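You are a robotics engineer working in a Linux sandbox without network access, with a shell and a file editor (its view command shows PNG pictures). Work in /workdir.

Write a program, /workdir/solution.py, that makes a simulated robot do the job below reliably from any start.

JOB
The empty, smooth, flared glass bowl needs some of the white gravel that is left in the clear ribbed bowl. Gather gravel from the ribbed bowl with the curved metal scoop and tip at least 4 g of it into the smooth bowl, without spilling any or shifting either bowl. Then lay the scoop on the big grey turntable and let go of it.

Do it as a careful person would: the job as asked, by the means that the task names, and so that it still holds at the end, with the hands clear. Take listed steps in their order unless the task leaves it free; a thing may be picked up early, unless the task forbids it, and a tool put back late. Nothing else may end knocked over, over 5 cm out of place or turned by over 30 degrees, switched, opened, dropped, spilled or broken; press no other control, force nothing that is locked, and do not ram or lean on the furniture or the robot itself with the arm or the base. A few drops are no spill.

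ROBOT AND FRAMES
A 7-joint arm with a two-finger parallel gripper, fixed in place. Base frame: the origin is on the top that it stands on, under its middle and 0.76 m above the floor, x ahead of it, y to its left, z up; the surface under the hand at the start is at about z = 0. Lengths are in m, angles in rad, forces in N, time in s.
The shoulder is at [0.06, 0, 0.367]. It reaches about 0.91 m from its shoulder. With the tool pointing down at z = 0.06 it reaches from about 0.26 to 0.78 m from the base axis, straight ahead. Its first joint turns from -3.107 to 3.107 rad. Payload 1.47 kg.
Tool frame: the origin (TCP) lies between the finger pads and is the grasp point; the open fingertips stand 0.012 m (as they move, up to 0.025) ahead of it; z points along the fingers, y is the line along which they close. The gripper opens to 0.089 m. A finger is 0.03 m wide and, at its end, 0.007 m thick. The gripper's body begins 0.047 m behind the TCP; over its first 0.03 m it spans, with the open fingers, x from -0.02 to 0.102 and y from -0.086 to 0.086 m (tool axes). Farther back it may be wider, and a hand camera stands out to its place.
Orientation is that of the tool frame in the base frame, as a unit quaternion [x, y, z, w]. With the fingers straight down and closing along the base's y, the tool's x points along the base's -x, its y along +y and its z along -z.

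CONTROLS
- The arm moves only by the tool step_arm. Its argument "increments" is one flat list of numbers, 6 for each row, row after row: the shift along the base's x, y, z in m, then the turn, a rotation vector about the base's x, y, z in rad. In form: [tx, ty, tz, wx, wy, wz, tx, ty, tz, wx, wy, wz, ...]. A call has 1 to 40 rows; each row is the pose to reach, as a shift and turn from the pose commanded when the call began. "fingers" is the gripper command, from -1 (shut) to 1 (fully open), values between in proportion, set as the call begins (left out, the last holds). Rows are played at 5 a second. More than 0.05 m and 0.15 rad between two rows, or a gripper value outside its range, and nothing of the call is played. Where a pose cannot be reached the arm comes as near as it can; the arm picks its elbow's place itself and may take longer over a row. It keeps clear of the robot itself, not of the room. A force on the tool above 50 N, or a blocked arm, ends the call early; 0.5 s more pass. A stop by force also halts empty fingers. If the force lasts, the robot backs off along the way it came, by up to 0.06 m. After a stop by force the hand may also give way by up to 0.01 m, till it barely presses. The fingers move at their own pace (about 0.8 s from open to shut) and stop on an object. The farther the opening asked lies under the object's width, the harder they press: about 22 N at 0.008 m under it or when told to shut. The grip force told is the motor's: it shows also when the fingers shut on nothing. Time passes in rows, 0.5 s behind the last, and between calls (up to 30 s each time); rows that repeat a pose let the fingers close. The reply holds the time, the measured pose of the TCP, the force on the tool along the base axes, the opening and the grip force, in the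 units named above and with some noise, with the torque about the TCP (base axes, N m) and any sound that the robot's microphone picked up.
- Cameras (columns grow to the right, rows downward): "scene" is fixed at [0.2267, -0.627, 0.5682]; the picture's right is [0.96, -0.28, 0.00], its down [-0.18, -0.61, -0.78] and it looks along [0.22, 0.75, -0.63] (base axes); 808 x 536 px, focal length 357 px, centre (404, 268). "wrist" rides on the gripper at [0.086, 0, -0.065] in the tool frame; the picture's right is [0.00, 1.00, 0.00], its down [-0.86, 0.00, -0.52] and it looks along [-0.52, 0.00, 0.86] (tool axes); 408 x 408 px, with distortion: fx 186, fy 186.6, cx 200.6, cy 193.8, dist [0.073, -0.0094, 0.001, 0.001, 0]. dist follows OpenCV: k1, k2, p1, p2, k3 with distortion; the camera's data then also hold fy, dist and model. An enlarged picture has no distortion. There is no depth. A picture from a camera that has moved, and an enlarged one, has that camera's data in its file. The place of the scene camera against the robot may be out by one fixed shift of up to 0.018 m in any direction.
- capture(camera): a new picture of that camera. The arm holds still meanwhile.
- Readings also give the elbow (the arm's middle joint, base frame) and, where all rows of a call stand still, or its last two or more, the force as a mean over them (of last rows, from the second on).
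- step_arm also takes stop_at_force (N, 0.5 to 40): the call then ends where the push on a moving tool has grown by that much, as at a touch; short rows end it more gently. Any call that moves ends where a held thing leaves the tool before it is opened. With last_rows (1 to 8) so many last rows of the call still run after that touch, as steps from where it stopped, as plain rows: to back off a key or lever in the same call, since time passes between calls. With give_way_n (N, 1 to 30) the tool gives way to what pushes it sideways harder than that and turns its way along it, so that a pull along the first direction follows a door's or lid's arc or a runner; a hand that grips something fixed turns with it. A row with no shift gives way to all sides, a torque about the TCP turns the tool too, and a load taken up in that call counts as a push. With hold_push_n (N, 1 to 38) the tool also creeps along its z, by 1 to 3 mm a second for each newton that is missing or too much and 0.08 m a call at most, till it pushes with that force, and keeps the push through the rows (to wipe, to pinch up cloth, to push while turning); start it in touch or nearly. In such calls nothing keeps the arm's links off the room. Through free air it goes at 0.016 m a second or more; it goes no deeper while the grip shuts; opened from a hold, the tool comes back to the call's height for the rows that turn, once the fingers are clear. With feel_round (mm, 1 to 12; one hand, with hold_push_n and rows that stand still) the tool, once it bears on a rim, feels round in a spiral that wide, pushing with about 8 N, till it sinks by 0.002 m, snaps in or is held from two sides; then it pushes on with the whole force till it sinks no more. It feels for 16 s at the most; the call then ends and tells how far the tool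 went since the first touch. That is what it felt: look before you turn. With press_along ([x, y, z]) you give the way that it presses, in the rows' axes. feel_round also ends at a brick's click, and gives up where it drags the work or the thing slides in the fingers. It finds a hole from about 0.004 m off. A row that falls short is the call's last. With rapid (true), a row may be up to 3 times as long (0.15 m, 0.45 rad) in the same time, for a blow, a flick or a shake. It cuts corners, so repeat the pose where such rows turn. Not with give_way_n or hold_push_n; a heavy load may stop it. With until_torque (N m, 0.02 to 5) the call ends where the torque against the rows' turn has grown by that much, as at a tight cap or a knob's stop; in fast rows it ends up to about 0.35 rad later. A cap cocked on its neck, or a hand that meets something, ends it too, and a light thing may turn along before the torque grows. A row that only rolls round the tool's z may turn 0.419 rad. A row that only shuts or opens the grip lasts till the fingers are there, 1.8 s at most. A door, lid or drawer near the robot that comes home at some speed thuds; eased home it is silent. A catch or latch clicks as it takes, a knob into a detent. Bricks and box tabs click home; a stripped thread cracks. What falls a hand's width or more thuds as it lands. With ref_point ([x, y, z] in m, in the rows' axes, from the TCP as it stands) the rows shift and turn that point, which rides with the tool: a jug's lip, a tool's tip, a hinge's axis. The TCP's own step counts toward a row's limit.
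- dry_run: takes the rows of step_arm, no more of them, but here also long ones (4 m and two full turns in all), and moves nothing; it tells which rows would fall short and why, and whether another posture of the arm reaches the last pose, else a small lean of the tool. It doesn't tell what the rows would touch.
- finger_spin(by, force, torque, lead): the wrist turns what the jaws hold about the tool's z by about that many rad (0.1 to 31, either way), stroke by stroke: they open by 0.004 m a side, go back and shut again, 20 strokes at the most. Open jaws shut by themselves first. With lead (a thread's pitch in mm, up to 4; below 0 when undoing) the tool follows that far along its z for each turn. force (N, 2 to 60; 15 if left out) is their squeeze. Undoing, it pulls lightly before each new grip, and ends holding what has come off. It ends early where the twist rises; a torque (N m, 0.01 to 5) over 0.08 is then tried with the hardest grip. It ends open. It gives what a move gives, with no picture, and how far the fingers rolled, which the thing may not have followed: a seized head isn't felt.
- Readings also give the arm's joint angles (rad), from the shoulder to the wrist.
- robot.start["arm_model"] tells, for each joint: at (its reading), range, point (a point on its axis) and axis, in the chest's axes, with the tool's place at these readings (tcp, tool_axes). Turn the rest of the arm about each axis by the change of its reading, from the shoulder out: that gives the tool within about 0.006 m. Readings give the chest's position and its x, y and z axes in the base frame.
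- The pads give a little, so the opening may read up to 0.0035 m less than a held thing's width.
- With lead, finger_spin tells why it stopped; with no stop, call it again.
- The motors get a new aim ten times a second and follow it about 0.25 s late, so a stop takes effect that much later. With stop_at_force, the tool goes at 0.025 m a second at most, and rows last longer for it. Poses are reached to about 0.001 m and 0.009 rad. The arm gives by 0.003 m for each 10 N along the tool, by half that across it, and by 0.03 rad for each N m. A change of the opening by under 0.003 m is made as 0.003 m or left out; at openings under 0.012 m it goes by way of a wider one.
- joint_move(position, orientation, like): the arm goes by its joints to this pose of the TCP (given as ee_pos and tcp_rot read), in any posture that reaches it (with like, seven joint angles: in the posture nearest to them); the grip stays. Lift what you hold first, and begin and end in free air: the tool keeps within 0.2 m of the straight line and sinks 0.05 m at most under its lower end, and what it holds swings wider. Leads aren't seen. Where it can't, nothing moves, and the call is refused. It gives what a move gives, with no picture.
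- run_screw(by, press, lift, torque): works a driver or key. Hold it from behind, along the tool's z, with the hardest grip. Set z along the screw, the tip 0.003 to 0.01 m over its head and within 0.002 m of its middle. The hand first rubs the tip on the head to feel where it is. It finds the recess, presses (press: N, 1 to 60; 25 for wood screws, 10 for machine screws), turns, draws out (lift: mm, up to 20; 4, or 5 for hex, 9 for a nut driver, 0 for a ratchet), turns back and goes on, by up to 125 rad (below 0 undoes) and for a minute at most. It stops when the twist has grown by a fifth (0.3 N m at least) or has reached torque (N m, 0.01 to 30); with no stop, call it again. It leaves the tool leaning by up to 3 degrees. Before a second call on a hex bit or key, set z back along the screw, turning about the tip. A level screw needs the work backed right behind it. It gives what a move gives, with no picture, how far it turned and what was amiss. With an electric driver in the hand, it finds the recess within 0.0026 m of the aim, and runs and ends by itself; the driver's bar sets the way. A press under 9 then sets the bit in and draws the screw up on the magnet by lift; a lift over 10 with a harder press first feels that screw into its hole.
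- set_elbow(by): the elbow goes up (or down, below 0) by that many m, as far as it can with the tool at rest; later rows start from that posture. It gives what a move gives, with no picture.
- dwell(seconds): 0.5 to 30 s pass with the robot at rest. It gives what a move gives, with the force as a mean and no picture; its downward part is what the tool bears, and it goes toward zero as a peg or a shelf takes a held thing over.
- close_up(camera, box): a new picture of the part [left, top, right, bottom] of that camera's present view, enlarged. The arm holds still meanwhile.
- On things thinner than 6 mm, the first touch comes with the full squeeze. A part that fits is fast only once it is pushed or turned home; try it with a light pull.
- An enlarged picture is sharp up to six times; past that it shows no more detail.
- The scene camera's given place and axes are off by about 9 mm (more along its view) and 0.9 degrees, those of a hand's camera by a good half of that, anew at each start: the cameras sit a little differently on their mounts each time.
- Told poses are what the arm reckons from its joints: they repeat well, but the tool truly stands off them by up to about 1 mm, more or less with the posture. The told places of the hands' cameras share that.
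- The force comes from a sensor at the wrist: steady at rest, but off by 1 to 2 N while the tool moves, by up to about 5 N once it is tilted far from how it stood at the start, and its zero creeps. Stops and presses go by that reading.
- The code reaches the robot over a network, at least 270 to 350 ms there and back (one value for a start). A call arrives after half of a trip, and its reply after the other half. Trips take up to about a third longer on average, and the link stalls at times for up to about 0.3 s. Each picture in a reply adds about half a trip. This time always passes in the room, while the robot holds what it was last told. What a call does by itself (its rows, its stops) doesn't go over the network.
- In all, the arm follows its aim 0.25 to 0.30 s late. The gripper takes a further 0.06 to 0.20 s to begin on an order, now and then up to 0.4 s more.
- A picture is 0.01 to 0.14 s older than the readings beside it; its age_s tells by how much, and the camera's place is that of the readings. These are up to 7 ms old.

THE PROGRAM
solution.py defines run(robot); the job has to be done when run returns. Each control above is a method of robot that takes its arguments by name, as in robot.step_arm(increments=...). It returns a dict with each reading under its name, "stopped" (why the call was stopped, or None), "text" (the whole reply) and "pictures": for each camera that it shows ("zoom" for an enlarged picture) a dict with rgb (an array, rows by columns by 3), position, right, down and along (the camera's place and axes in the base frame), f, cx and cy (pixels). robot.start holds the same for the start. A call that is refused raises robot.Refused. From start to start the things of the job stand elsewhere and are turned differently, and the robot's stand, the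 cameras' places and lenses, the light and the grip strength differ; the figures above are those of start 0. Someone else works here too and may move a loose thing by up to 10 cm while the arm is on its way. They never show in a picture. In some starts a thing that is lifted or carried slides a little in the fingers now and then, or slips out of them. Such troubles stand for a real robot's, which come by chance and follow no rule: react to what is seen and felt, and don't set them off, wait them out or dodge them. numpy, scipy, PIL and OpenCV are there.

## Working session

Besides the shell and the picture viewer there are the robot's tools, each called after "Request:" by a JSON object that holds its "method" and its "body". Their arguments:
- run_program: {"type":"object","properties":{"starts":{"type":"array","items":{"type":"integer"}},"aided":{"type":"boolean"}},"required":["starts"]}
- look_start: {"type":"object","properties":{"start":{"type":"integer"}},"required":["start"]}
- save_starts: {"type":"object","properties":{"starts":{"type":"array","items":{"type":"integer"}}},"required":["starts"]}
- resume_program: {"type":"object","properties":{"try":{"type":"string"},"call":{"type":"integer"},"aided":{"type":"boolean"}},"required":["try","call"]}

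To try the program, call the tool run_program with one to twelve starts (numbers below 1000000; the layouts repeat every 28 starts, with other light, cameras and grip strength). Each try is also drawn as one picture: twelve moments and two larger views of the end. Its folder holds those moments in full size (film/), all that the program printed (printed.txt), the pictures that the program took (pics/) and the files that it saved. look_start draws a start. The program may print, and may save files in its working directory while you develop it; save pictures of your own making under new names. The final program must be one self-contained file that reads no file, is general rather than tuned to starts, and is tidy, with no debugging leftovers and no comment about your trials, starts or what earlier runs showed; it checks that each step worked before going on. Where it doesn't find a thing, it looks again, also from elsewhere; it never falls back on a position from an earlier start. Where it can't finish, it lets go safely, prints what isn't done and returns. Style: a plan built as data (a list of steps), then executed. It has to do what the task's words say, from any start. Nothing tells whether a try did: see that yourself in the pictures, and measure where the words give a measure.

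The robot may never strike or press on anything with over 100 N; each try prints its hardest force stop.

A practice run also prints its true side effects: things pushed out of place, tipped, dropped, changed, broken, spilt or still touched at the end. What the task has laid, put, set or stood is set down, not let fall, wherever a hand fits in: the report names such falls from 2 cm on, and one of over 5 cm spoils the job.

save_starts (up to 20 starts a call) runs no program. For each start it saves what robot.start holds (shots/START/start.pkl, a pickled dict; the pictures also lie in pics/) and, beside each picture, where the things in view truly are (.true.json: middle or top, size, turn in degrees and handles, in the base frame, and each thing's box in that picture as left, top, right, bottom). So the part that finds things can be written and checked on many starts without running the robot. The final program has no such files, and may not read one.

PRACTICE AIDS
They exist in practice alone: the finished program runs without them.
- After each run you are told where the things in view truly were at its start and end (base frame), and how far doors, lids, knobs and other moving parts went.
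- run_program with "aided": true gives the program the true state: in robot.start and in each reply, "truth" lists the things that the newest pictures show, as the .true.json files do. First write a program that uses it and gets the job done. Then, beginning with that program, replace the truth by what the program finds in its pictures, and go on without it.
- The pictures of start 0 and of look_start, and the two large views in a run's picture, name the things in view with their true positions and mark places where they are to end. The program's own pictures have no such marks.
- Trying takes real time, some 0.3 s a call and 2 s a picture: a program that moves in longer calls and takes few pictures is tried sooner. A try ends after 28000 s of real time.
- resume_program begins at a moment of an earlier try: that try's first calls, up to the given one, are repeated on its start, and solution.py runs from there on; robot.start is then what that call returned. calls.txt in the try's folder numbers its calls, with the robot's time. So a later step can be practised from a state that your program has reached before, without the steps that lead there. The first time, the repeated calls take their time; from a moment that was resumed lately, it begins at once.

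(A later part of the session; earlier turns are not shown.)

Request:
{"method": "run_program", "body": {"starts": [44,45,46,47,48,49,50,51,52,53,54,55], "aided": true}}

```text
start 44: the program ran to its end; ended at 223 s after 108 calls; force stops 0; side effects: none; picture: runs/018_start44/film.png
truly, at the start (base frame, m): metal scoop middle [0.453, -0.007, 0.021], turned 6.0 degrees; ribbed bowl middle [0.09, 0.334, 0.044], turned 144.0 degrees; flared bowl middle [0.404, 0.247, 0.047], turned 11.0 degrees; turntable top [0.742, 0.278, 0.027], turned 0.0 degrees
truly, at the end (base frame, m): metal scoop middle [0.743, 0.279, 0.047], turned -105.0 degrees; ribbed bowl middle [0.09, 0.334, 0.044], turned 144.0 degrees; flared bowl middle [0.404, 0.247, 0.047], turned 11.0 degrees; turntable top [0.742, 0.278, 0.027], turned 0.0 degrees; turntable plate middle [0.742, 0.278, 0.022], turned to -0.2 degrees (shut 0.0, open 360.0); loaded glue stick middle [0.616, 0.532, 0.092], slid to 0.03 (shut 0.0, open 0.1); round wooden plaque middle [0.95, 0.2, 0.006], turned 20.0 degrees; glue gun middle [0.597, 0.513, 0.031], turned 45.0 degrees; outlet switch middle [1.01, 0.322, 0.039], turned to 14.0 degrees (shut -14.0, open 14.0); glue gun trigger middle [0.599, 0.515, 0.038], turned to -0.0 degrees (shut 0.0, open 18.0); wire stand middle [0.579, 0.494, 0.015], turned to -0.0 degrees (shut 0.0, open 60.0); glue gun plug middle [1.01, 0.4, 0.041], turned 0.0 degrees; sheet of paper middle [0.54, 0.489, 0.003], its own corners [[0.418, 0.452, 0.016], [0.522, 0.361, 0.001], [0.665, 0.523, 0.001], [0.562, 0.613, 0.018]], 100% lying open
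truly, parts that move: gold can trigger turns from 0 (shut) to 17 (open) degrees: -0 at the start, -0 to -0 on the way, -0 at the end; loaded glue stick slides from 0 (shut) to 100 (open) mm: 30 at the start, 30 to 30 on the way, 30 at the end; wire stand turns from 0 (shut) to 60 (open) degrees: -0 at the start, -0 to -0 on the way, -0 at the end; turntable plate turns from 0 (shut) to 360 (open) degrees: 0 at the start, -0.3 to 0 on the way, -0.2 at the end; glue gun trigger turns from 0 (shut) to 18 (open) degrees: -0 at the start, -0 to -0 on the way, -0 at the end; outlet switch turns from -14 (shut) to 14 (open) degrees: 14 at the start, 14 to 14 on the way, 14 at the end
Could not take the scoop: the scoop has moved.
Done: at least 16 g of gravel show in the smooth bowl, and the scoop lies on the turntable.

start 45: the program ran to its end; ended at 165 s after 83 calls; force stops 0; side effects: none; picture: runs/018_start45/film.png
truly, at the start (base frame, m): metal scoop middle [0.281, 0.345, 0.021], turned 67.0 degrees; ribbed bowl middle [0.815, 0.417, 0.044], turned 143.0 degrees; flared bowl middle [0.633, 0.22, 0.047], turned -6.0 degrees; turntable top [0.414, 0.021, 0.027], turned -135.0 degrees; turntable plate middle [0.414, 0.021, 0.022], turned to 0.0 degrees (shut 0.0, open 360.0)
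truly, at the end (base frame, m): metal scoop middle [0.413, 0.024, 0.047], turned 89.0 degrees; ribbed bowl middle [0.815, 0.417, 0.044], turned 143.0 degrees; flared bowl middle [0.633, 0.22, 0.047], turned -6.0 degrees; turntable top [0.414, 0.021, 0.027], turned -136.0 degrees; turntable plate middle [0.414, 0.021, 0.022], turned to -0.8 degrees (shut 0.0, open 360.0); loaded glue stick middle [0.683, -0.069, 0.092], slid to 0.03 (shut 0.0, open 0.1); glue gun middle [0.683, -0.042, 0.031], turned -90.0 degrees; glue gun trigger middle [0.683, -0.045, 0.038], turned to -0.0 degrees (shut 0.0, open 18.0); wire stand middle [0.683, -0.016, 0.015], turned to -0.0 degrees (shut 0.0, open 60.0); round wooden plaque middle [0.212, -0.071, 0.006], turned -115.0 degrees; sheet of paper middle [0.706, 0.015, 0.003], its own corners [[0.766, 0.127, 0.016], [0.629, 0.118, 0.001], [0.642, -0.097, 0.001], [0.779, -0.089, 0.018]], 100% lying open; outlet switch middle [0.256, -0.2, 0.039], turned to 14.0 degrees (shut -14.0, open 14.0); glue gun plug middle [0.311, -0.254, 0.041], turned -135.0 degrees; glue gun cord middle [0.549, -0.233, 0.011]
truly, parts that move: turntable plate turns from 0 (shut) to 360 (open) degrees: 0 at the start, -0.8 to 0 on the way, -0.8 at the end; desk fan vanes turns from 0 (shut) to 180 (open) degrees: 0 at the start, 0 to 0 on the way, 0 at the end; loaded glue stick slides from 0 (shut) to 100 (open) mm: 30 at the start, 30 to 30 on the way, 30 at the end; wire stand turns from 0 (shut) to 60 (open) degrees: -0 at the start, -0 to -0 on the way, -0 at the end; glue gun trigger turns from 0 (shut) to 18 (open) degrees: -0 at the start, -0 to -0 on the way, -0 at the end; outlet switch turns from -14 (shut) to 14 (open) degrees: 14 at the start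, 14 to 14 on the way, 14 at the end
Done: at least 9 g of gravel show in the smooth bowl, and the scoop lies on the turntable.

start 46: the program ran to its end; ended at 171 s after 84 calls; force stops 0; side effects: none; picture: runs/018_start46/film.png
truly, at the start (base frame, m): metal scoop middle [0.486, 0.075, 0.021], turned -152.0 degrees; ribbed bowl middle [0.211, 0.338, 0.044], turned 34.0 degrees; flared bowl middle [0.467, 0.267, 0.047], turned 178.0 degrees; turntable top [0.792, 0.278, 0.027], turned 0.0 degrees
truly, at the end (base frame, m): metal scoop middle [0.79, 0.283, 0.047], turned -120.0 degrees; ribbed bowl middle [0.211, 0.338, 0.044], turned 34.0 degrees; flared bowl middle [0.467, 0.267, 0.047], turned 178.0 degrees; turntable top [0.792, 0.278, 0.027], turned 0.0 degrees; turntable plate middle [0.792, 0.278, 0.022], turned to 0.4 degrees (shut 0.0, open 360.0); loaded glue stick middle [0.666, 0.532, 0.092], slid to 0.03 (shut 0.0, open 0.1); round wooden plaque middle [1.0, 0.2, 0.006], turned 20.0 degrees; glue gun middle [0.647, 0.513, 0.031], turned 45.0 degrees; outlet switch middle [1.06, 0.322, 0.039], turned to 14.0 degrees (shut -14.0, open 14.0); glue gun trigger middle [0.649, 0.515, 0.038], turned to -0.0 degrees (shut 0.0, open 18.0); wire stand middle [0.629, 0.494, 0.015], turned to -0.0 degrees (shut 0.0, open 60.0); glue gun plug middle [1.06, 0.4, 0.041], turned 0.0 degrees; sheet of paper middle [0.59, 0.489, 0.003], its own corners [[0.468, 0.452, 0.016], [0.572, 0.361, 0.001], [0.715, 0.523, 0.001], [0.612, 0.613, 0.018]], 100% lying open
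truly, parts that move: gold can trigger turns from 0 (shut) to 17 (open) degrees: -0 at the start, -0 to -0 on the way, -0 at the end; wire stand turns from 0 (shut) to 60 (open) degrees: -0 at the start, -0 to -0 on the way, -0 at the end; loaded glue stick slides from 0 (shut) to 100 (open) mm: 30 at the start, 30 to 30 on the way, 30 at the end; glue gun trigger turns from 0 (shut) to 18 (open) degrees: -0 at the start, -0 to -0 on the way, -0 at the end; turntable plate turns from 0 (shut) to 360 (open) degrees: 0 at the start, -0.4 to 0.4 on the way, 0.4 at the end; outlet switch turns from -14 (shut) to 14 (open) degrees: 14 at the start, 14 to 14 on the way, 14 at the end
Could not gather gravel from the ribbed bowl: it found no way there; nothing moved.
Done: at least 14 g of gravel show in the smooth bowl, and the scoop lies on the turntable.

start 47: the program ran to its end; ended at 134 s after 65 calls; force stops 0; side effects: none; picture: runs/018_start47/film.png
truly, at the start (base frame, m): metal scoop middle [0.832, -0.036, 0.021], turned 175.0 degrees; ribbed bowl middle [0.331, 0.228, 0.044], turned -15.0 degrees; flared bowl middle [0.618, 0.183, 0.047], turned 101.0 degrees; turntable top [0.842, 0.228, 0.027], turned 0.0 degrees
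truly, at the end (base frame, m): metal scoop middle [0.843, 0.23, 0.047], turned -121.0 degrees; ribbed bowl middle [0.331, 0.228, 0.044], turned -15.0 degrees; flared bowl middle [0.618, 0.183, 0.047], turned 101.0 degrees; turntable top [0.842, 0.228, 0.027], turned -2.0 degrees; turntable plate middle [0.842, 0.228, 0.022], turned to -2.3 degrees (shut 0.0, open 360.0); loaded glue stick middle [0.716, 0.482, 0.092], slid to 0.03 (shut 0.0, open 0.1); glue gun middle [0.697, 0.463, 0.031], turned 45.0 degrees; glue gun trigger middle [0.699, 0.465, 0.038], turned to -0.0 degrees (shut 0.0, open 18.0); wire stand middle [0.679, 0.444, 0.015], turned to -0.0 degrees (shut 0.0, open 60.0); round wooden plaque middle [1.05, 0.15, 0.006], turned 20.0 degrees; sheet of paper middle [0.64, 0.439, 0.003], its own corners [[0.518, 0.402, 0.016], [0.622, 0.311, 0.001], [0.765, 0.473, 0.001], [0.662, 0.563, 0.018]], 100% lying open; outlet switch middle [1.11, 0.272, 0.039], turned to 14.0 degrees (shut -14.0, open 14.0); glue gun plug middle [1.11, 0.35, 0.041], turned 0.0 degrees
truly, parts that move: turntable plate turns from 0 (shut) to 360 (open) degrees: 0 at the start, -2.3 to 0 on the way, -2.3 at the end; loaded glue stick slides from 0 (shut) to 100 (open) mm: 30 at the start, 30 to 30 on the way, 30 at the end; outlet switch turns from -14 (shut) to 14 (open) degrees: 14 at the start, 14 to 14 on the way, 14 at the end; wire stand turns from 0 (shut) to 60 (open) degrees: -0 at the start, -0 to -0 on the way, -0 at the end; glue gun trigger turns from 0 (shut) to 18 (open) degrees: -0 at the start, -0 to -0 on the way, -0 at the end
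Done: at least 12 g of gravel show in the smooth bowl, and the scoop lies on the turntable.

start 48: the program ran to its end; ended at 142 s after 69 calls; force stops 0; side effects: none; picture: runs/018_start48/film.png
truly, at the start (base frame, m): metal scoop middle [0.677, 0.043, 0.021], turned 179.0 degrees; ribbed bowl middle [0.217, 0.332, 0.044], turned 96.0 degrees; flared bowl middle [0.482, 0.242, 0.047], turned 14.0 degrees; turntable top [0.792, 0.228, 0.027], turned 0.0 degrees; black spray paint can middle [0.22, 0.59, 0.114], turned 0.0 degrees; gold spray paint can middle [0.34, 0.66, 0.114], turned 40.0 degrees; small clay pot middle [0.11, 0.655, 0.04], turned 0.0 degrees; bag of wooden balls middle [-0.134, 0.272, 0.007], its own corners [[-0.092, 0.203, 0.006], [-0.054, 0.267, 0.004], [-0.175, 0.34, 0.007], [-0.213, 0.276, 0.008]], 96% lying open; sponge middle [-0.135, 0.52, 0.016]
truly, at the end (base frame, m): metal scoop middle [0.797, 0.226, 0.047], turned -119.0 degrees; ribbed bowl middle [0.217, 0.332, 0.044], turned 96.0 degrees; flared bowl middle [0.482, 0.242, 0.047], turned 14.0 degrees; turntable top [0.792, 0.228, 0.027], turned 0.0 degrees; turntable plate middle [0.792, 0.228, 0.022], turned to 0.2 degrees (shut 0.0, open 360.0); loaded glue stick middle [0.666, 0.482, 0.092], slid to 0.03 (shut 0.0, open 0.1); round wooden plaque middle [1.0, 0.15, 0.006], turned 20.0 degrees; glue gun middle [0.647, 0.463, 0.031], turned 45.0 degrees; outlet switch middle [1.06, 0.272, 0.039], turned to 14.0 degrees (shut -14.0, open 14.0); glue gun trigger middle [0.649, 0.465, 0.038], turned to -0.0 degrees (shut 0.0, open 18.0); wire stand middle [0.629, 0.444, 0.015], turned to -0.0 degrees (shut 0.0, open 60.0); glue gun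 plug middle [1.06, 0.35, 0.041], turned 0.0 degrees; sheet of paper middle [0.59, 0.439, 0.003], its own corners [[0.468, 0.402, 0.016], [0.572, 0.311, 0.001], [0.715, 0.473, 0.001], [0.612, 0.563, 0.018]], 100% lying open
truly, parts that move: gold can trigger turns from 0 (shut) to 17 (open) degrees: -0 at the start, -0 to -0 on the way, -0 at the end; loaded glue stick slides from 0 (shut) to 100 (open) mm: 30 at the start, 30 to 30 on the way, 30 at the end; glue gun trigger turns from 0 (shut) to 18 (open) degrees: -0 at the start, -0 to -0 on the way, -0 at the end; wire stand turns from 0 (shut) to 60 (open) degrees: -0 at the start, -0 to -0 on the way, -0 at the end; turntable plate turns from 0 (shut) to 360 (open) degrees: 0 at the start, -1.6 to 0.2 on the way, 0.2 at the end; outlet switch turns from -14 (shut) to 14 (open) degrees: 14 at the start, 14 to 14 on the way, 14 at the end
Done: at least 21 g of gravel show in the smooth bowl, and the scoop lies on the turntable.

start 49: the program ran to its end; ended at 1499 s after 694 calls; force stops 0; side effects: scoop was dropped, not set down; picture: runs/018_start49/film.png
truly, at the start (base frame, m): metal scoop middle [0.293, 0.248, 0.021], turned -173.0 degrees; ribbed bowl middle [0.781, 0.422, 0.044], turned -136.0 degrees; flared bowl middle [0.579, 0.229, 0.047], turned -126.0 degrees; turntable top [0.414, 0.021, 0.027], turned -135.0 degrees; turntable plate middle [0.414, 0.021, 0.022], turned to 0.0 degrees (shut 0.0, open 360.0); glue gun middle [0.683, -0.042, 0.031], turned -90.0 degrees; glue gun trigger middle [0.683, -0.045, 0.038], turned to -0.0 degrees (shut 0.0, open 18.0); wire stand middle [0.683, -0.016, 0.015], turned to -0.0 degrees (shut 0.0, open 60.0);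 sheet of paper middle [0.706, 0.015, 0.003], its own corners [[0.766, 0.127, 0.016], [0.629, 0.118, 0.001], [0.642, -0.097, 0.001], [0.779, -0.089, 0.018]], 100% lying open; round wooden plaque middle [0.212, -0.071, 0.006], turned -115.0 degrees; outlet switch middle [0.256, -0.2, 0.039], turned to 14.0 degrees (shut -14.0, open 14.0)
truly, at the end (base frame, m): metal scoop middle [0.539, -0.158, 0.017], turned -98.0 degrees; ribbed bowl middle [0.778, 0.422, 0.044], turned -138.0 degrees; flared bowl middle [0.579, 0.229, 0.047], turned -126.0 degrees; turntable top [0.414, 0.021, 0.027], turned -170.0 degrees; loaded glue stick middle [0.683, -0.069, 0.092], slid to 0.03 (shut 0.0, open 0.1); glue gun middle [0.683, -0.042, 0.031], turned -90.0 degrees; glue gun cord middle [0.549, -0.234, 0.011]; desk fan vanes middle [0.325, -0.473, 0.265], turned to 0.0 degrees (shut 0.0, open 180.0); glue gun plug middle [0.311, -0.254, 0.041], turned -135.0 degrees; turntable plate middle [0.414, 0.021, 0.022], turned to -34.5 degrees (shut 0.0, open 360.0); glue gun trigger middle [0.683, -0.045, 0.038], turned to -0.0 degrees (shut 0.0, open 18.0); outlet switch middle [0.256, -0.2, 0.039], turned to 14.0 degrees (shut -14.0, open 14.0); wire stand middle [0.683, -0.016, 0.015], turned to -0.0 degrees (shut 0.0, open 60.0)
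truly, parts that move: turntable plate turns from 0 (shut) to 360 (open) degrees: 0 at the start, -34.5 to 0 on the way, -34.5 at the end; glue gun trigger turns from 0 (shut) to 18 (open) degrees: -0 at the start, -0 to -0 on the way, -0 at the end; wire stand turns from 0 (shut) to 60 (open) degrees: -0 at the start, -0 to -0 on the way, -0 at the end; outlet switch turns from -14 (shut) to 14 (open) degrees: 14 at the start, 14 to 14 on the way, 14 at the end; loaded glue stick slides from 0 (shut) to 100 (open) mm: 30 at the start, 30 to 30 on the way, 30 at the end; desk fan vanes turns from 0 (shut) to 180 (open) degrees: 0 at the start, 0 to 0 on the way, 0 at the end; gold can trigger turns from 0 (shut) to 17 (open) degrees: -0 at the start, -0 to -0 on the way, -0 at the end
Could not take the scoop: the scoop has left the fingers.
Could not take the scoop: the scoop has left the fingers.
   SOUND ['heard: thud']
Could not lay the scoop on the turntable: the scoop has left the fingers.
Could not take the scoop: there is no clear way.
Could not find the things: not seen: scoop.
Could not take the scoop: there is no clear way.
Could not find the things: not seen: scoop.
Could not take the scoop: there is no clear way.
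Could not find the things: not seen: scoop.
Could not find the things: not seen: scoop.
Could not take the scoop: there is no clear way.
Could not find the things: not seen: scoop.
Not done: the scoop has not been seen to lie on the turntable.

start 50: the program ran to its end; ended at 140 s after 69 calls; force stops 0; side effects: none; picture: runs/018_start50/film.png
truly, at the start (base frame, m): metal scoop middle [0.534, 0.034, 0.021], turned -105.0 degrees; ribbed bowl middle [0.167, 0.369, 0.044], turned -164.0 degrees; flared bowl middle [0.458, 0.265, 0.047], turned 95.0 degrees; turntable top [0.742, 0.278, 0.027], turned 0.0 degrees; turntable plate middle [0.742, 0.278, 0.022], turned to 0.0 degrees (shut 0.0, open 360.0)
truly, at the end (base frame, m): metal scoop middle [0.744, 0.279, 0.047], turned -105.0 degrees; ribbed bowl middle [0.167, 0.369, 0.044], turned -164.0 degrees; flared bowl middle [0.458, 0.265, 0.047], turned 95.0 degrees; turntable top [0.742, 0.278, 0.027], turned -1.0 degrees; turntable plate middle [0.742, 0.278, 0.022], turned to -1.0 degrees (shut 0.0, open 360.0); loaded glue stick middle [0.616, 0.532, 0.092], slid to 0.03 (shut 0.0, open 0.1); round wooden plaque middle [0.95, 0.2, 0.006], turned 20.0 degrees; glue gun middle [0.597, 0.513, 0.031], turned 45.0 degrees; glue gun trigger middle [0.599, 0.515, 0.038], turned to -0.0 degrees (shut 0.0, open 18.0); outlet switch middle [1.01, 0.322, 0.039], turned to 14.0 degrees (shut -14.0, open 14.0); wire stand middle [0.579, 0.494, 0.015], turned to -0.0 degrees (shut 0.0, open 60.0); glue gun plug middle [1.01, 0.4, 0.041], turned 0.0 degrees; sheet of paper middle [0.54, 0.489, 0.003], its own corners [[0.418, 0.452, 0.016], [0.522, 0.361, 0.001], [0.665, 0.523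, 0.001], [0.562, 0.613, 0.018]], 100% lying open
truly, parts that move: turntable plate turns from 0 (shut) to 360 (open) degrees: 0 at the start, -1.3 to 0 on the way, -1 at the end; gold can trigger turns from 0 (shut) to 17 (open) degrees: -0 at the start, -0 to -0 on the way, -0 at the end; wire stand turns from 0 (shut) to 60 (open) degrees: -0 at the start, -0 to -0 on the way, -0 at the end; glue gun trigger turns from 0 (shut) to 18 (open) degrees: -0 at the start, -0 to -0 on the way, -0 at the end; loaded glue stick slides from 0 (shut) to 100 (open) mm: 30 at the start, 30 to 30 on the way, 30 at the end; outlet switch turns from -14 (shut) to 14 (open) degrees: 14 at the start, 14 to 14 on the way, 14 at the end
Done: at least 18 g of gravel show in the smooth bowl, and the scoop lies on the turntable.

start 51: the program ran to its end; ended at 143 s after 67 calls; force stops 0; side effects: none; picture: runs/018_start51/film.png
truly, at the start (base frame, m): metal scoop middle [0.63, 0.026, 0.021], turned -86.0 degrees; ribbed bowl middle [0.223, 0.365, 0.044], turned -83.0 degrees; flared bowl middle [0.524, 0.308, 0.047], turned 15.0 degrees; turntable top [0.792, 0.278, 0.027], turned 0.0 degrees; black spray paint can middle [0.22, 0.64, 0.114], turned 0.0 degrees; gold spray paint can middle [0.34, 0.71, 0.114], turned 40.0 degrees; sheet of paper middle [0.59, 0.489, 0.003], its own corners [[0.468, 0.452, 0.016], [0.572, 0.361, 0.001], [0.715, 0.523, 0.001], [0.612, 0.613, 0.018]], 100% lying open; large wooden ball middle [0.485, 0.687, 0.017], turned 0.0 degrees; small clay pot middle [0.11, 0.705, 0.04], turned 0.0 degrees; large wooden ball middle [0.514, 0.685, 0.017], turned -134.0 degrees; wire stand middle [0.629, 0.494, 0.015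], turned to -0.0 degrees (shut 0.0, open 60.0); loaded glue stick middle [0.666, 0.532, 0.092], slid to 0.03 (shut 0.0, open 0.1); glue gun middle [0.647, 0.513, 0.031], turned 45.0 degrees; large wooden ball middle [0.491, 0.715, 0.017], turned 23.0 degrees; glue gun trigger middle [0.649, 0.515, 0.038], turned to -0.0 degrees (shut 0.0, open 18.0); large wooden ball middle [0.543, 0.683, 0.017], turned 92.0 degrees
truly, at the end (base frame, m): metal scoop middle [0.791, 0.28, 0.047], turned -120.0 degrees; ribbed bowl middle [0.223, 0.365, 0.044], turned -83.0 degrees; flared bowl middle [0.524, 0.308, 0.047], turned 15.0 degrees; turntable top [0.792, 0.278, 0.027], turned 1.0 degrees; turntable plate middle [0.792, 0.278, 0.022], turned to 0.9 degrees (shut 0.0, open 360.0); loaded glue stick middle [0.666, 0.532, 0.092], slid to 0.03 (shut 0.0, open 0.1); round wooden plaque middle [1.0, 0.2, 0.006], turned 20.0 degrees; glue gun middle [0.647, 0.513, 0.031], turned 45.0 degrees; outlet switch middle [1.06, 0.322, 0.039], turned to 14.0 degrees (shut -14.0, open 14.0); glue gun trigger middle [0.649, 0.515, 0.038], turned to -0.0 degrees (shut 0.0, open 18.0); wire stand middle [0.629, 0.494, 0.015], turned to -0.0 degrees (shut 0.0, open 60.0); glue gun plug middle [1.06, 0.4, 0.041], turned 0.0 degrees; sheet of paper middle [0.59, 0.489, 0.003], its own corners [[0.468, 0.452, 0.016], [0.572, 0.361, 0.001], [0.715, 0.523, 0.001], [0.612, 0.613, 0.018]], 100% lying open
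truly, parts that move: wire stand turns from 0 (shut) to 60 (open) degrees: -0 at the start, -0 to -0 on the way, -0 at the end; loaded glue stick slides from 0 (shut) to 100 (open) mm: 30 at the start, 30 to 30 on the way, 30 at the end; glue gun trigger turns from 0 (shut) to 18 (open) degrees: -0 at the start, -0 to -0 on the way, -0 at the end; gold can trigger turns from 0 (shut) to 17 (open) degrees: -0 at the start, -0 to -0 on the way, -0 at the end; turntable plate turns from 0 (shut) to 360 (open) degrees: 0 at the start, 0 to 1.1 on the way, 0.9 at the end; outlet switch turns from -14 (shut) to 14 (open) degrees: 14 at the start, 14 to 14 on the way, 14 at the end
Done: at least 15 g of gravel show in the smooth bowl, and the scoop lies on the turntable.

start 52: the program ran to its end; ended at 984 s after 455 calls; force stops 0; side effects: spilled 2 ml, and the words allow no drop; something was spilt; picture: runs/018_start52/film.png
truly, at the start (base frame, m): metal scoop middle [0.265, 0.281, 0.021], turned 21.0 degrees; ribbed bowl middle [0.806, 0.399, 0.044], turned -135.0 degrees; flared bowl middle [0.631, 0.235, 0.047], turned -62.0 degrees; turntable top [0.414, 0.021, 0.027], turned -135.0 degrees; turntable plate middle [0.414, 0.021, 0.022], turned to 0.0 degrees (shut 0.0, open 360.0); round wooden plaque middle [0.212, -0.071, 0.006], turned -115.0 degrees; outlet switch middle [0.256, -0.2, 0.039], turned to 14.0 degrees (shut -14.0, open 14.0); loaded glue stick middle [0.683, -0.069, 0.092], slid to 0.03 (shut 0.0, open 0.1); sanding block middle [0.113, -0.163, 0.015], turned -60.0 degrees; glue gun plug middle [0.311, -0.254, 0.041], turned -135.0 degrees; glue gun middle [0.683, -0.042, 0.031], turned -90.0 degrees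; glue gun trigger middle [0.683, -0.045, 0.038], turned to -0.0 degrees (shut 0.0, open 18.0); wire stand middle [0.683, -0.016, 0.015], turned to -0.0 degrees (shut 0.0, open 60.0)
truly, at the end (base frame, m): metal scoop middle [0.587, 0.245, 0.087], turned 172.0 degrees; ribbed bowl middle [0.807, 0.399, 0.044], turned -135.0 degrees; flared bowl middle [0.633, 0.234, 0.047], turned -60.0 degrees; turntable top [0.414, 0.021, 0.027], turned -135.0 degrees
truly, parts that move: turntable plate turns from 0 (shut) to 360 (open) degrees: 0 at the start, 0 to 0 on the way, 0 at the end; outlet switch turns from -14 (shut) to 14 (open) degrees: 14 at the start, 14 to 14 on the way, 14 at the end; loaded glue stick slides from 0 (shut) to 100 (open) mm: 30 at the start, 30 to 30 on the way, 30 at the end; glue gun trigger turns from 0 (shut) to 18 (open) degrees: -0 at the start, -0 to -0 on the way, -0 at the end; wire stand turns from 0 (shut) to 60 (open) degrees: -0 at the start, -0 to -0 on the way, -0 at the end; black can trigger turns from 0 (shut) to 17 (open) degrees: -0 at the start, -0 to -0 on the way, -0 at the end; gold can trigger turns from 0 (shut) to 17 (open) degrees: -0 at the start, -0 to -0 on the way, -0 at the end; desk fan vanes turns from 0 (shut) to 180 (open) degrees: 0 at the start, 0 to 0 on the way, 0 at the end
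Could not tip the gravel into the smooth bowl: the scoop has left the fingers.
Could not tip the gravel into the smooth bowl: the scoop has left the fingers.
Could not find the things: not seen: scoop.
Could not find the things: not seen: scoop.
Could not find the things: not seen: scoop.
Could not find the things: not seen: scoop.
Could not find the things: not seen: scoop.
Could not find the things: not seen: scoop.
Could not find the things: not seen: scoop.
Could not find the things: not seen: scoop.
Could not find the things: not seen: scoop.
Could not find the things: not seen: scoop.
Not done: only about 0 g of gravel were seen in the smooth bowl.
Not done: the scoop has not been seen to lie on the turntable.

start 53: the program ran to its end; ended at 110 s after 62 calls; force stops 0; side effects: none; picture: runs/018_start53/film.png
truly, at the start (base frame, m): metal scoop middle [0.475, 0.035, 0.021], turned -167.0 degrees; ribbed bowl middle [0.211, 0.325, 0.044], turned -40.0 degrees; flared bowl middle [0.46, 0.29, 0.047], turned 0.0 degrees; turntable top [0.792, 0.278, 0.027], turned 0.0 degrees
truly, at the end (base frame, m): metal scoop middle [0.795, 0.28, 0.047], turned -120.0 degrees; ribbed bowl middle [0.211, 0.325, 0.044], turned -40.0 degrees; flared bowl middle [0.46, 0.29, 0.047], turned 0.0 degrees; turntable top [0.792, 0.278, 0.027], turned 6.0 degrees; turntable plate middle [0.792, 0.278, 0.022], turned to 5.9 degrees (shut 0.0, open 360.0); round wooden plaque middle [1.0, 0.2, 0.006], turned 20.0 degrees; loaded glue stick middle [0.666, 0.532, 0.092], slid to 0.03 (shut 0.0, open 0.1); glue gun middle [0.647, 0.513, 0.031], turned 45.0 degrees; outlet switch middle [1.06, 0.322, 0.039], turned to 14.0 degrees (shut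 -14.0, open 14.0); glue gun trigger middle [0.649, 0.515, 0.038], turned to -0.0 degrees (shut 0.0, open 18.0); wire stand middle [0.629, 0.494, 0.015], turned to -0.0 degrees (shut 0.0, open 60.0); glue gun plug middle [1.06, 0.4, 0.041], turned 0.0 degrees; sheet of paper middle [0.59, 0.489, 0.003], its own corners [[0.468, 0.452, 0.016], [0.572, 0.361, 0.001], [0.715, 0.523, 0.001], [0.612, 0.613, 0.018]], 100% lying open; glue gun cord middle [0.877, 0.553, 0.011]; sanding block middle [1.135, 0.195, 0.015], turned 75.0 degrees
truly, parts that move: gold can trigger turns from 0 (shut) to 17 (open) degrees: -0 at the start, -0 to -0 on the way, -0 at the end; turntable plate turns from 0 (shut) to 360 (open) degrees: 0 at the start, 0 to 5.9 on the way, 5.9 at the end; loaded glue stick slides from 0 (shut) to 100 (open) mm: 30 at the start, 30 to 30 on the way, 30 at the end; glue gun trigger turns from 0 (shut) to 18 (open) degrees: -0 at the start, -0 to -0 on the way, -0 at the end; wire stand turns from 0 (shut) to 60 (open) degrees: -0 at the start, -0 to -0 on the way, -0 at the end; outlet switch turns from -14 (shut) to 14 (open) degrees: 14 at the start, 14 to 14 on the way, 14 at the end
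Could not gather gravel from the ribbed bowl: it found no way there; nothing moved.
Could not gather gravel from the ribbed bowl: it found no way there; nothing moved.
Could not gather gravel from the ribbed bowl: it found no way there; nothing moved.
Could not gather gravel from the ribbed bowl: it found no way there; nothing moved.
Could not gather gravel from the ribbed bowl: it found no way there; nothing moved.
Could not gather gravel from the ribbed bowl: it found no way there; nothing moved.
Could not gather gravel from the ribbed bowl: it found no way there; nothing moved.
Could not gather gravel from the ribbed bowl: it found no way there; nothing moved.
Could not gather gravel from the ribbed bowl: it found no way there; nothing moved.
Could not gather gravel from the ribbed bowl: it found no way there; nothing moved.
Could not gather gravel from the ribbed bowl: it found no way there; nothing moved.
Could not gather gravel from the ribbed bowl: it found no way there; nothing moved.
Not done: only about 0 g of gravel were seen in the smooth bowl.

start 54: the program ran to its end; ended at 154 s after 72 calls; force stops 0; side effects: none; picture: runs/018_start54/film.png
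truly, at the start (base frame, m): metal scoop middle [0.728, -0.078, 0.021], turned -95.0 degrees; ribbed bowl middle [0.287, 0.244, 0.044], turned -172.0 degrees; flared bowl middle [0.56, 0.189, 0.047], turned -75.0 degrees; turntable top [0.842, 0.228, 0.027], turned 0.0 degrees; black spray paint can middle [0.27, 0.59, 0.114], turned 0.0 degrees; gold can trigger middle [0.366, 0.64, 0.201], turned to -0.0 degrees (shut 0.0, open 17.0); sheet of paper middle [0.64, 0.439, 0.003], its own corners [[0.518, 0.402, 0.016], [0.622, 0.311, 0.001], [0.765, 0.473, 0.001], [0.662, 0.563, 0.018]], 100% lying open
truly, at the end (base frame, m): metal scoop middle [0.844, 0.227, 0.047], turned -135.0 degrees; ribbed bowl middle [0.287, 0.244, 0.044], turned -172.0 degrees; flared bowl middle [0.56, 0.189, 0.047], turned -75.0 degrees; turntable top [0.842, 0.228, 0.027], turned 2.0 degrees; turntable plate middle [0.842, 0.228, 0.022], turned to 1.6 degrees (shut 0.0, open 360.0); loaded glue stick middle [0.716, 0.482, 0.092], slid to 0.03 (shut 0.0, open 0.1); glue gun middle [0.697, 0.463, 0.031], turned 45.0 degrees; glue gun trigger middle [0.699, 0.465, 0.038], turned to -0.0 degrees (shut 0.0, open 18.0); round wooden plaque middle [1.05, 0.15, 0.006], turned 20.0 degrees; wire stand middle [0.679, 0.444, 0.015], turned to -0.0 degrees (shut 0.0, open 60.0); outlet switch middle [1.11, 0.272, 0.039], turned to 14.0 degrees (shut -14.0, open 14.0); sheet of paper middle [0.64, 0.439, 0.003], its own corners [[0.518, 0.402, 0.016], [0.622, 0.311, 0.001], [0.765, 0.473, 0.001], [0.662, 0.563, 0.018]], 100% lying open; glue gun plug middle [1.11, 0.35, 0.041], turned 0.0 degrees
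truly, parts that move: gold can trigger turns from 0 (shut) to 17 (open) degrees: -0 at the start, -0 to -0 on the way, -0 at the end; turntable plate turns from 0 (shut) to 360 (open) degrees: 0 at the start, 0 to 1.6 on the way, 1.6 at the end; wire stand turns from 0 (shut) to 60 (open) degrees: -0 at the start, -0 to -0 on the way, -0 at the end; loaded glue stick slides from 0 (shut) to 100 (open) mm: 30 at the start, 30 to 30 on the way, 30 at the end; glue gun trigger turns from 0 (shut) to 18 (open) degrees: -0 at the start, -0 to -0 on the way, -0 at the end; outlet switch turns from -14 (shut) to 14 (open) degrees: 14 at the start, 14 to 14 on the way, 14 at the end
Could not turn the scoop to the hand: the scoop has moved.
Done: at least 16 g of gravel show in the smooth bowl, and the scoop lies on the turntable.

start 55: the program ran to its end; ended at 112 s after 64 calls; force stops 0; side effects: none; picture: runs/018_start55/film.png
truly, at the start (base frame, m): metal scoop middle [0.518, 0.056, 0.021], turned 121.0 degrees; ribbed bowl middle [0.076, 0.455, 0.044], turned -68.0 degrees; flared bowl middle [0.37, 0.307, 0.047], turned -99.0 degrees; turntable top [0.692, 0.278, 0.027], turned 0.0 degrees; sheet of paper middle [0.49, 0.489, 0.003], its own corners [[0.368, 0.452, 0.016], [0.472, 0.361, 0.001], [0.615, 0.523, 0.001], [0.512, 0.613, 0.018]], 100% lying open; glue gun middle [0.547, 0.513, 0.031], turned 45.0 degrees; wire stand middle [0.529, 0.494, 0.015], turned to -0.0 degrees (shut 0.0, open 60.0); gold spray paint can middle [0.24, 0.71, 0.114], turned 40.0 degrees; large wooden ball middle [0.385, 0.687, 0.017], turned 0.0 degrees; large wooden ball middle [0.414, 0.685, 0.017], turned -134.0 degrees; large wooden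 ball middle [0.443, 0.683, 0.017], turned 92.0 degrees; turntable plate middle [0.692, 0.278, 0.022], turned to 0.0 degrees (shut 0.0, open 360.0); ball tray middle [0.43, 0.7, 0.012], turned -4.0 degrees; large wooden ball middle [0.391, 0.715, 0.017], turned 23.0 degrees; large wooden ball middle [0.42, 0.713, 0.017], turned 69.0 degrees; large wooden ball middle [0.449, 0.711, 0.017], turned -65.0 degrees
truly, at the end (base frame, m): metal scoop middle [0.698, 0.279, 0.047], turned -91.0 degrees; ribbed bowl middle [0.076, 0.455, 0.044], turned -68.0 degrees; flared bowl middle [0.37, 0.307, 0.047], turned -99.0 degrees; turntable top [0.692, 0.278, 0.027], turned -1.0 degrees; turntable plate middle [0.692, 0.278, 0.022], turned to -1.1 degrees (shut 0.0, open 360.0); round wooden plaque middle [0.9, 0.2, 0.006], turned 20.0 degrees; outlet switch middle [0.96, 0.322, 0.039], turned to 14.0 degrees (shut -14.0, open 14.0); loaded glue stick middle [0.566, 0.532, 0.092], slid to 0.03 (shut 0.0, open 0.1); glue gun plug middle [0.96, 0.4, 0.041], turned 0.0 degrees; glue gun middle [0.547, 0.513, 0.031], turned 45.0 degrees; glue gun trigger middle [0.549, 0.515, 0.038], turned to -0.0 degrees (shut 0.0, open 18.0); wire stand middle [0.529, 0.494, 0.015], turned to -0.0 degrees (shut 0.0, open 60.0); sanding block middle [1.035, 0.195, 0.015], turned 75.0 degrees; glue gun cord middle [0.777, 0.553, 0.011]; sheet of paper middle [0.49, 0.489, 0.003], its own corners [[0.368, 0.452, 0.016], [0.472, 0.361, 0.001], [0.615, 0.523, 0.001], [0.512, 0.613, 0.018]], 100% lying open
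truly, parts that move: wire stand turns from 0 (shut) to 60 (open) degrees: -0 at the start, -0 to -0 on the way, -0 at the end; turntable plate turns from 0 (shut) to 360 (open) degrees: 0 at the start, -1.1 to 0 on the way, -1.1 at the end; gold can trigger turns from 0 (shut) to 17 (open) degrees: -0 at the start, -0 to -0 on the way, -0 at the end; loaded glue stick slides from 0 (shut) to 100 (open) mm: 30 at the start, 30 to 30 on the way, 30 at the end; outlet switch turns from -14 (shut) to 14 (open) degrees: 14 at the start, 14 to 14 on the way, 14 at the end; glue gun trigger turns from 0 (shut) to 18 (open) degrees: -0 at the start, -0 to -0 on the way, -0 at the end
Could not gather gravel from the ribbed bowl: it found no way there; nothing moved.
Could not gather gravel from the ribbed bowl: it found no way there; nothing moved.
Could not gather gravel from the ribbed bowl: it found no way there; nothing moved.
Could not gather gravel from the ribbed bowl: it found no way there; nothing moved.
Could not gather gravel from the ribbed bowl: it found no way there; nothing moved.
Could not gather gravel from the ribbed bowl: it found no way there; nothing moved.
Could not gather gravel from the ribbed bowl: it found no way there; nothing moved.
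Could not gather gravel from the ribbed bowl: it found no way there; nothing moved.
Could not gather gravel from the ribbed bowl: it found no way there; nothing moved.
Could not gather gravel from the ribbed bowl: it found no way there; nothing moved.
Could not gather gravel from the ribbed bowl: it found no way there; nothing moved.
Could not gather gravel from the ribbed bowl: it found no way there; nothing moved.
Not done: only about 0 g of gravel were seen in the smooth bowl.
```

```bash
cd /workdir; ls; ls dev; ls runs | tail -20; wc -l dev/p*.py
```

```text
__pycache__
dev
lay.py
pics
runs
shots
solution.py
start0
base.py
build.sh
data.py
dbg.py
drv.py
dry.py
e1.py
e10.py
e2.py
e3.py
e4.py
e5.py
e6.py
e7.py
e8.py
e9.py
eyes_truth.py
fake.py
fit_scoop.py
kin.py
lg.sh
lib.py
mont.py
only_survey.py
ortho.py
p1_geom.py
p2_old.py
p2_vision.py
p3_plan.py
p4_legs.py
p5_job.py
p5_old.py
rec.py
t_cal.py
t_find.py
t_kin.py
t_legs.py
t_loc.py
t_loc2.py
t_peb.py
t_pres.py
t_pres2.py
t_turn.py
016_start37
016_start39
016_start40
016_start41
017_start34
017_start39
017_start42
017_start43
018_start44
018_start45
018_start46
018_start47
018_start48
018_start49
018_start50
018_start51
018_start52
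018_start53
018_start54
018_start55
  128 dev/p1_geom.py
  249 dev/p2_old.py
  339 dev/p2_vision.py
  238 dev/p3_plan.py
  144 dev/p4_legs.py
  445 dev/p5_job.py
  313 dev/p5_old.py
 1856 total
```

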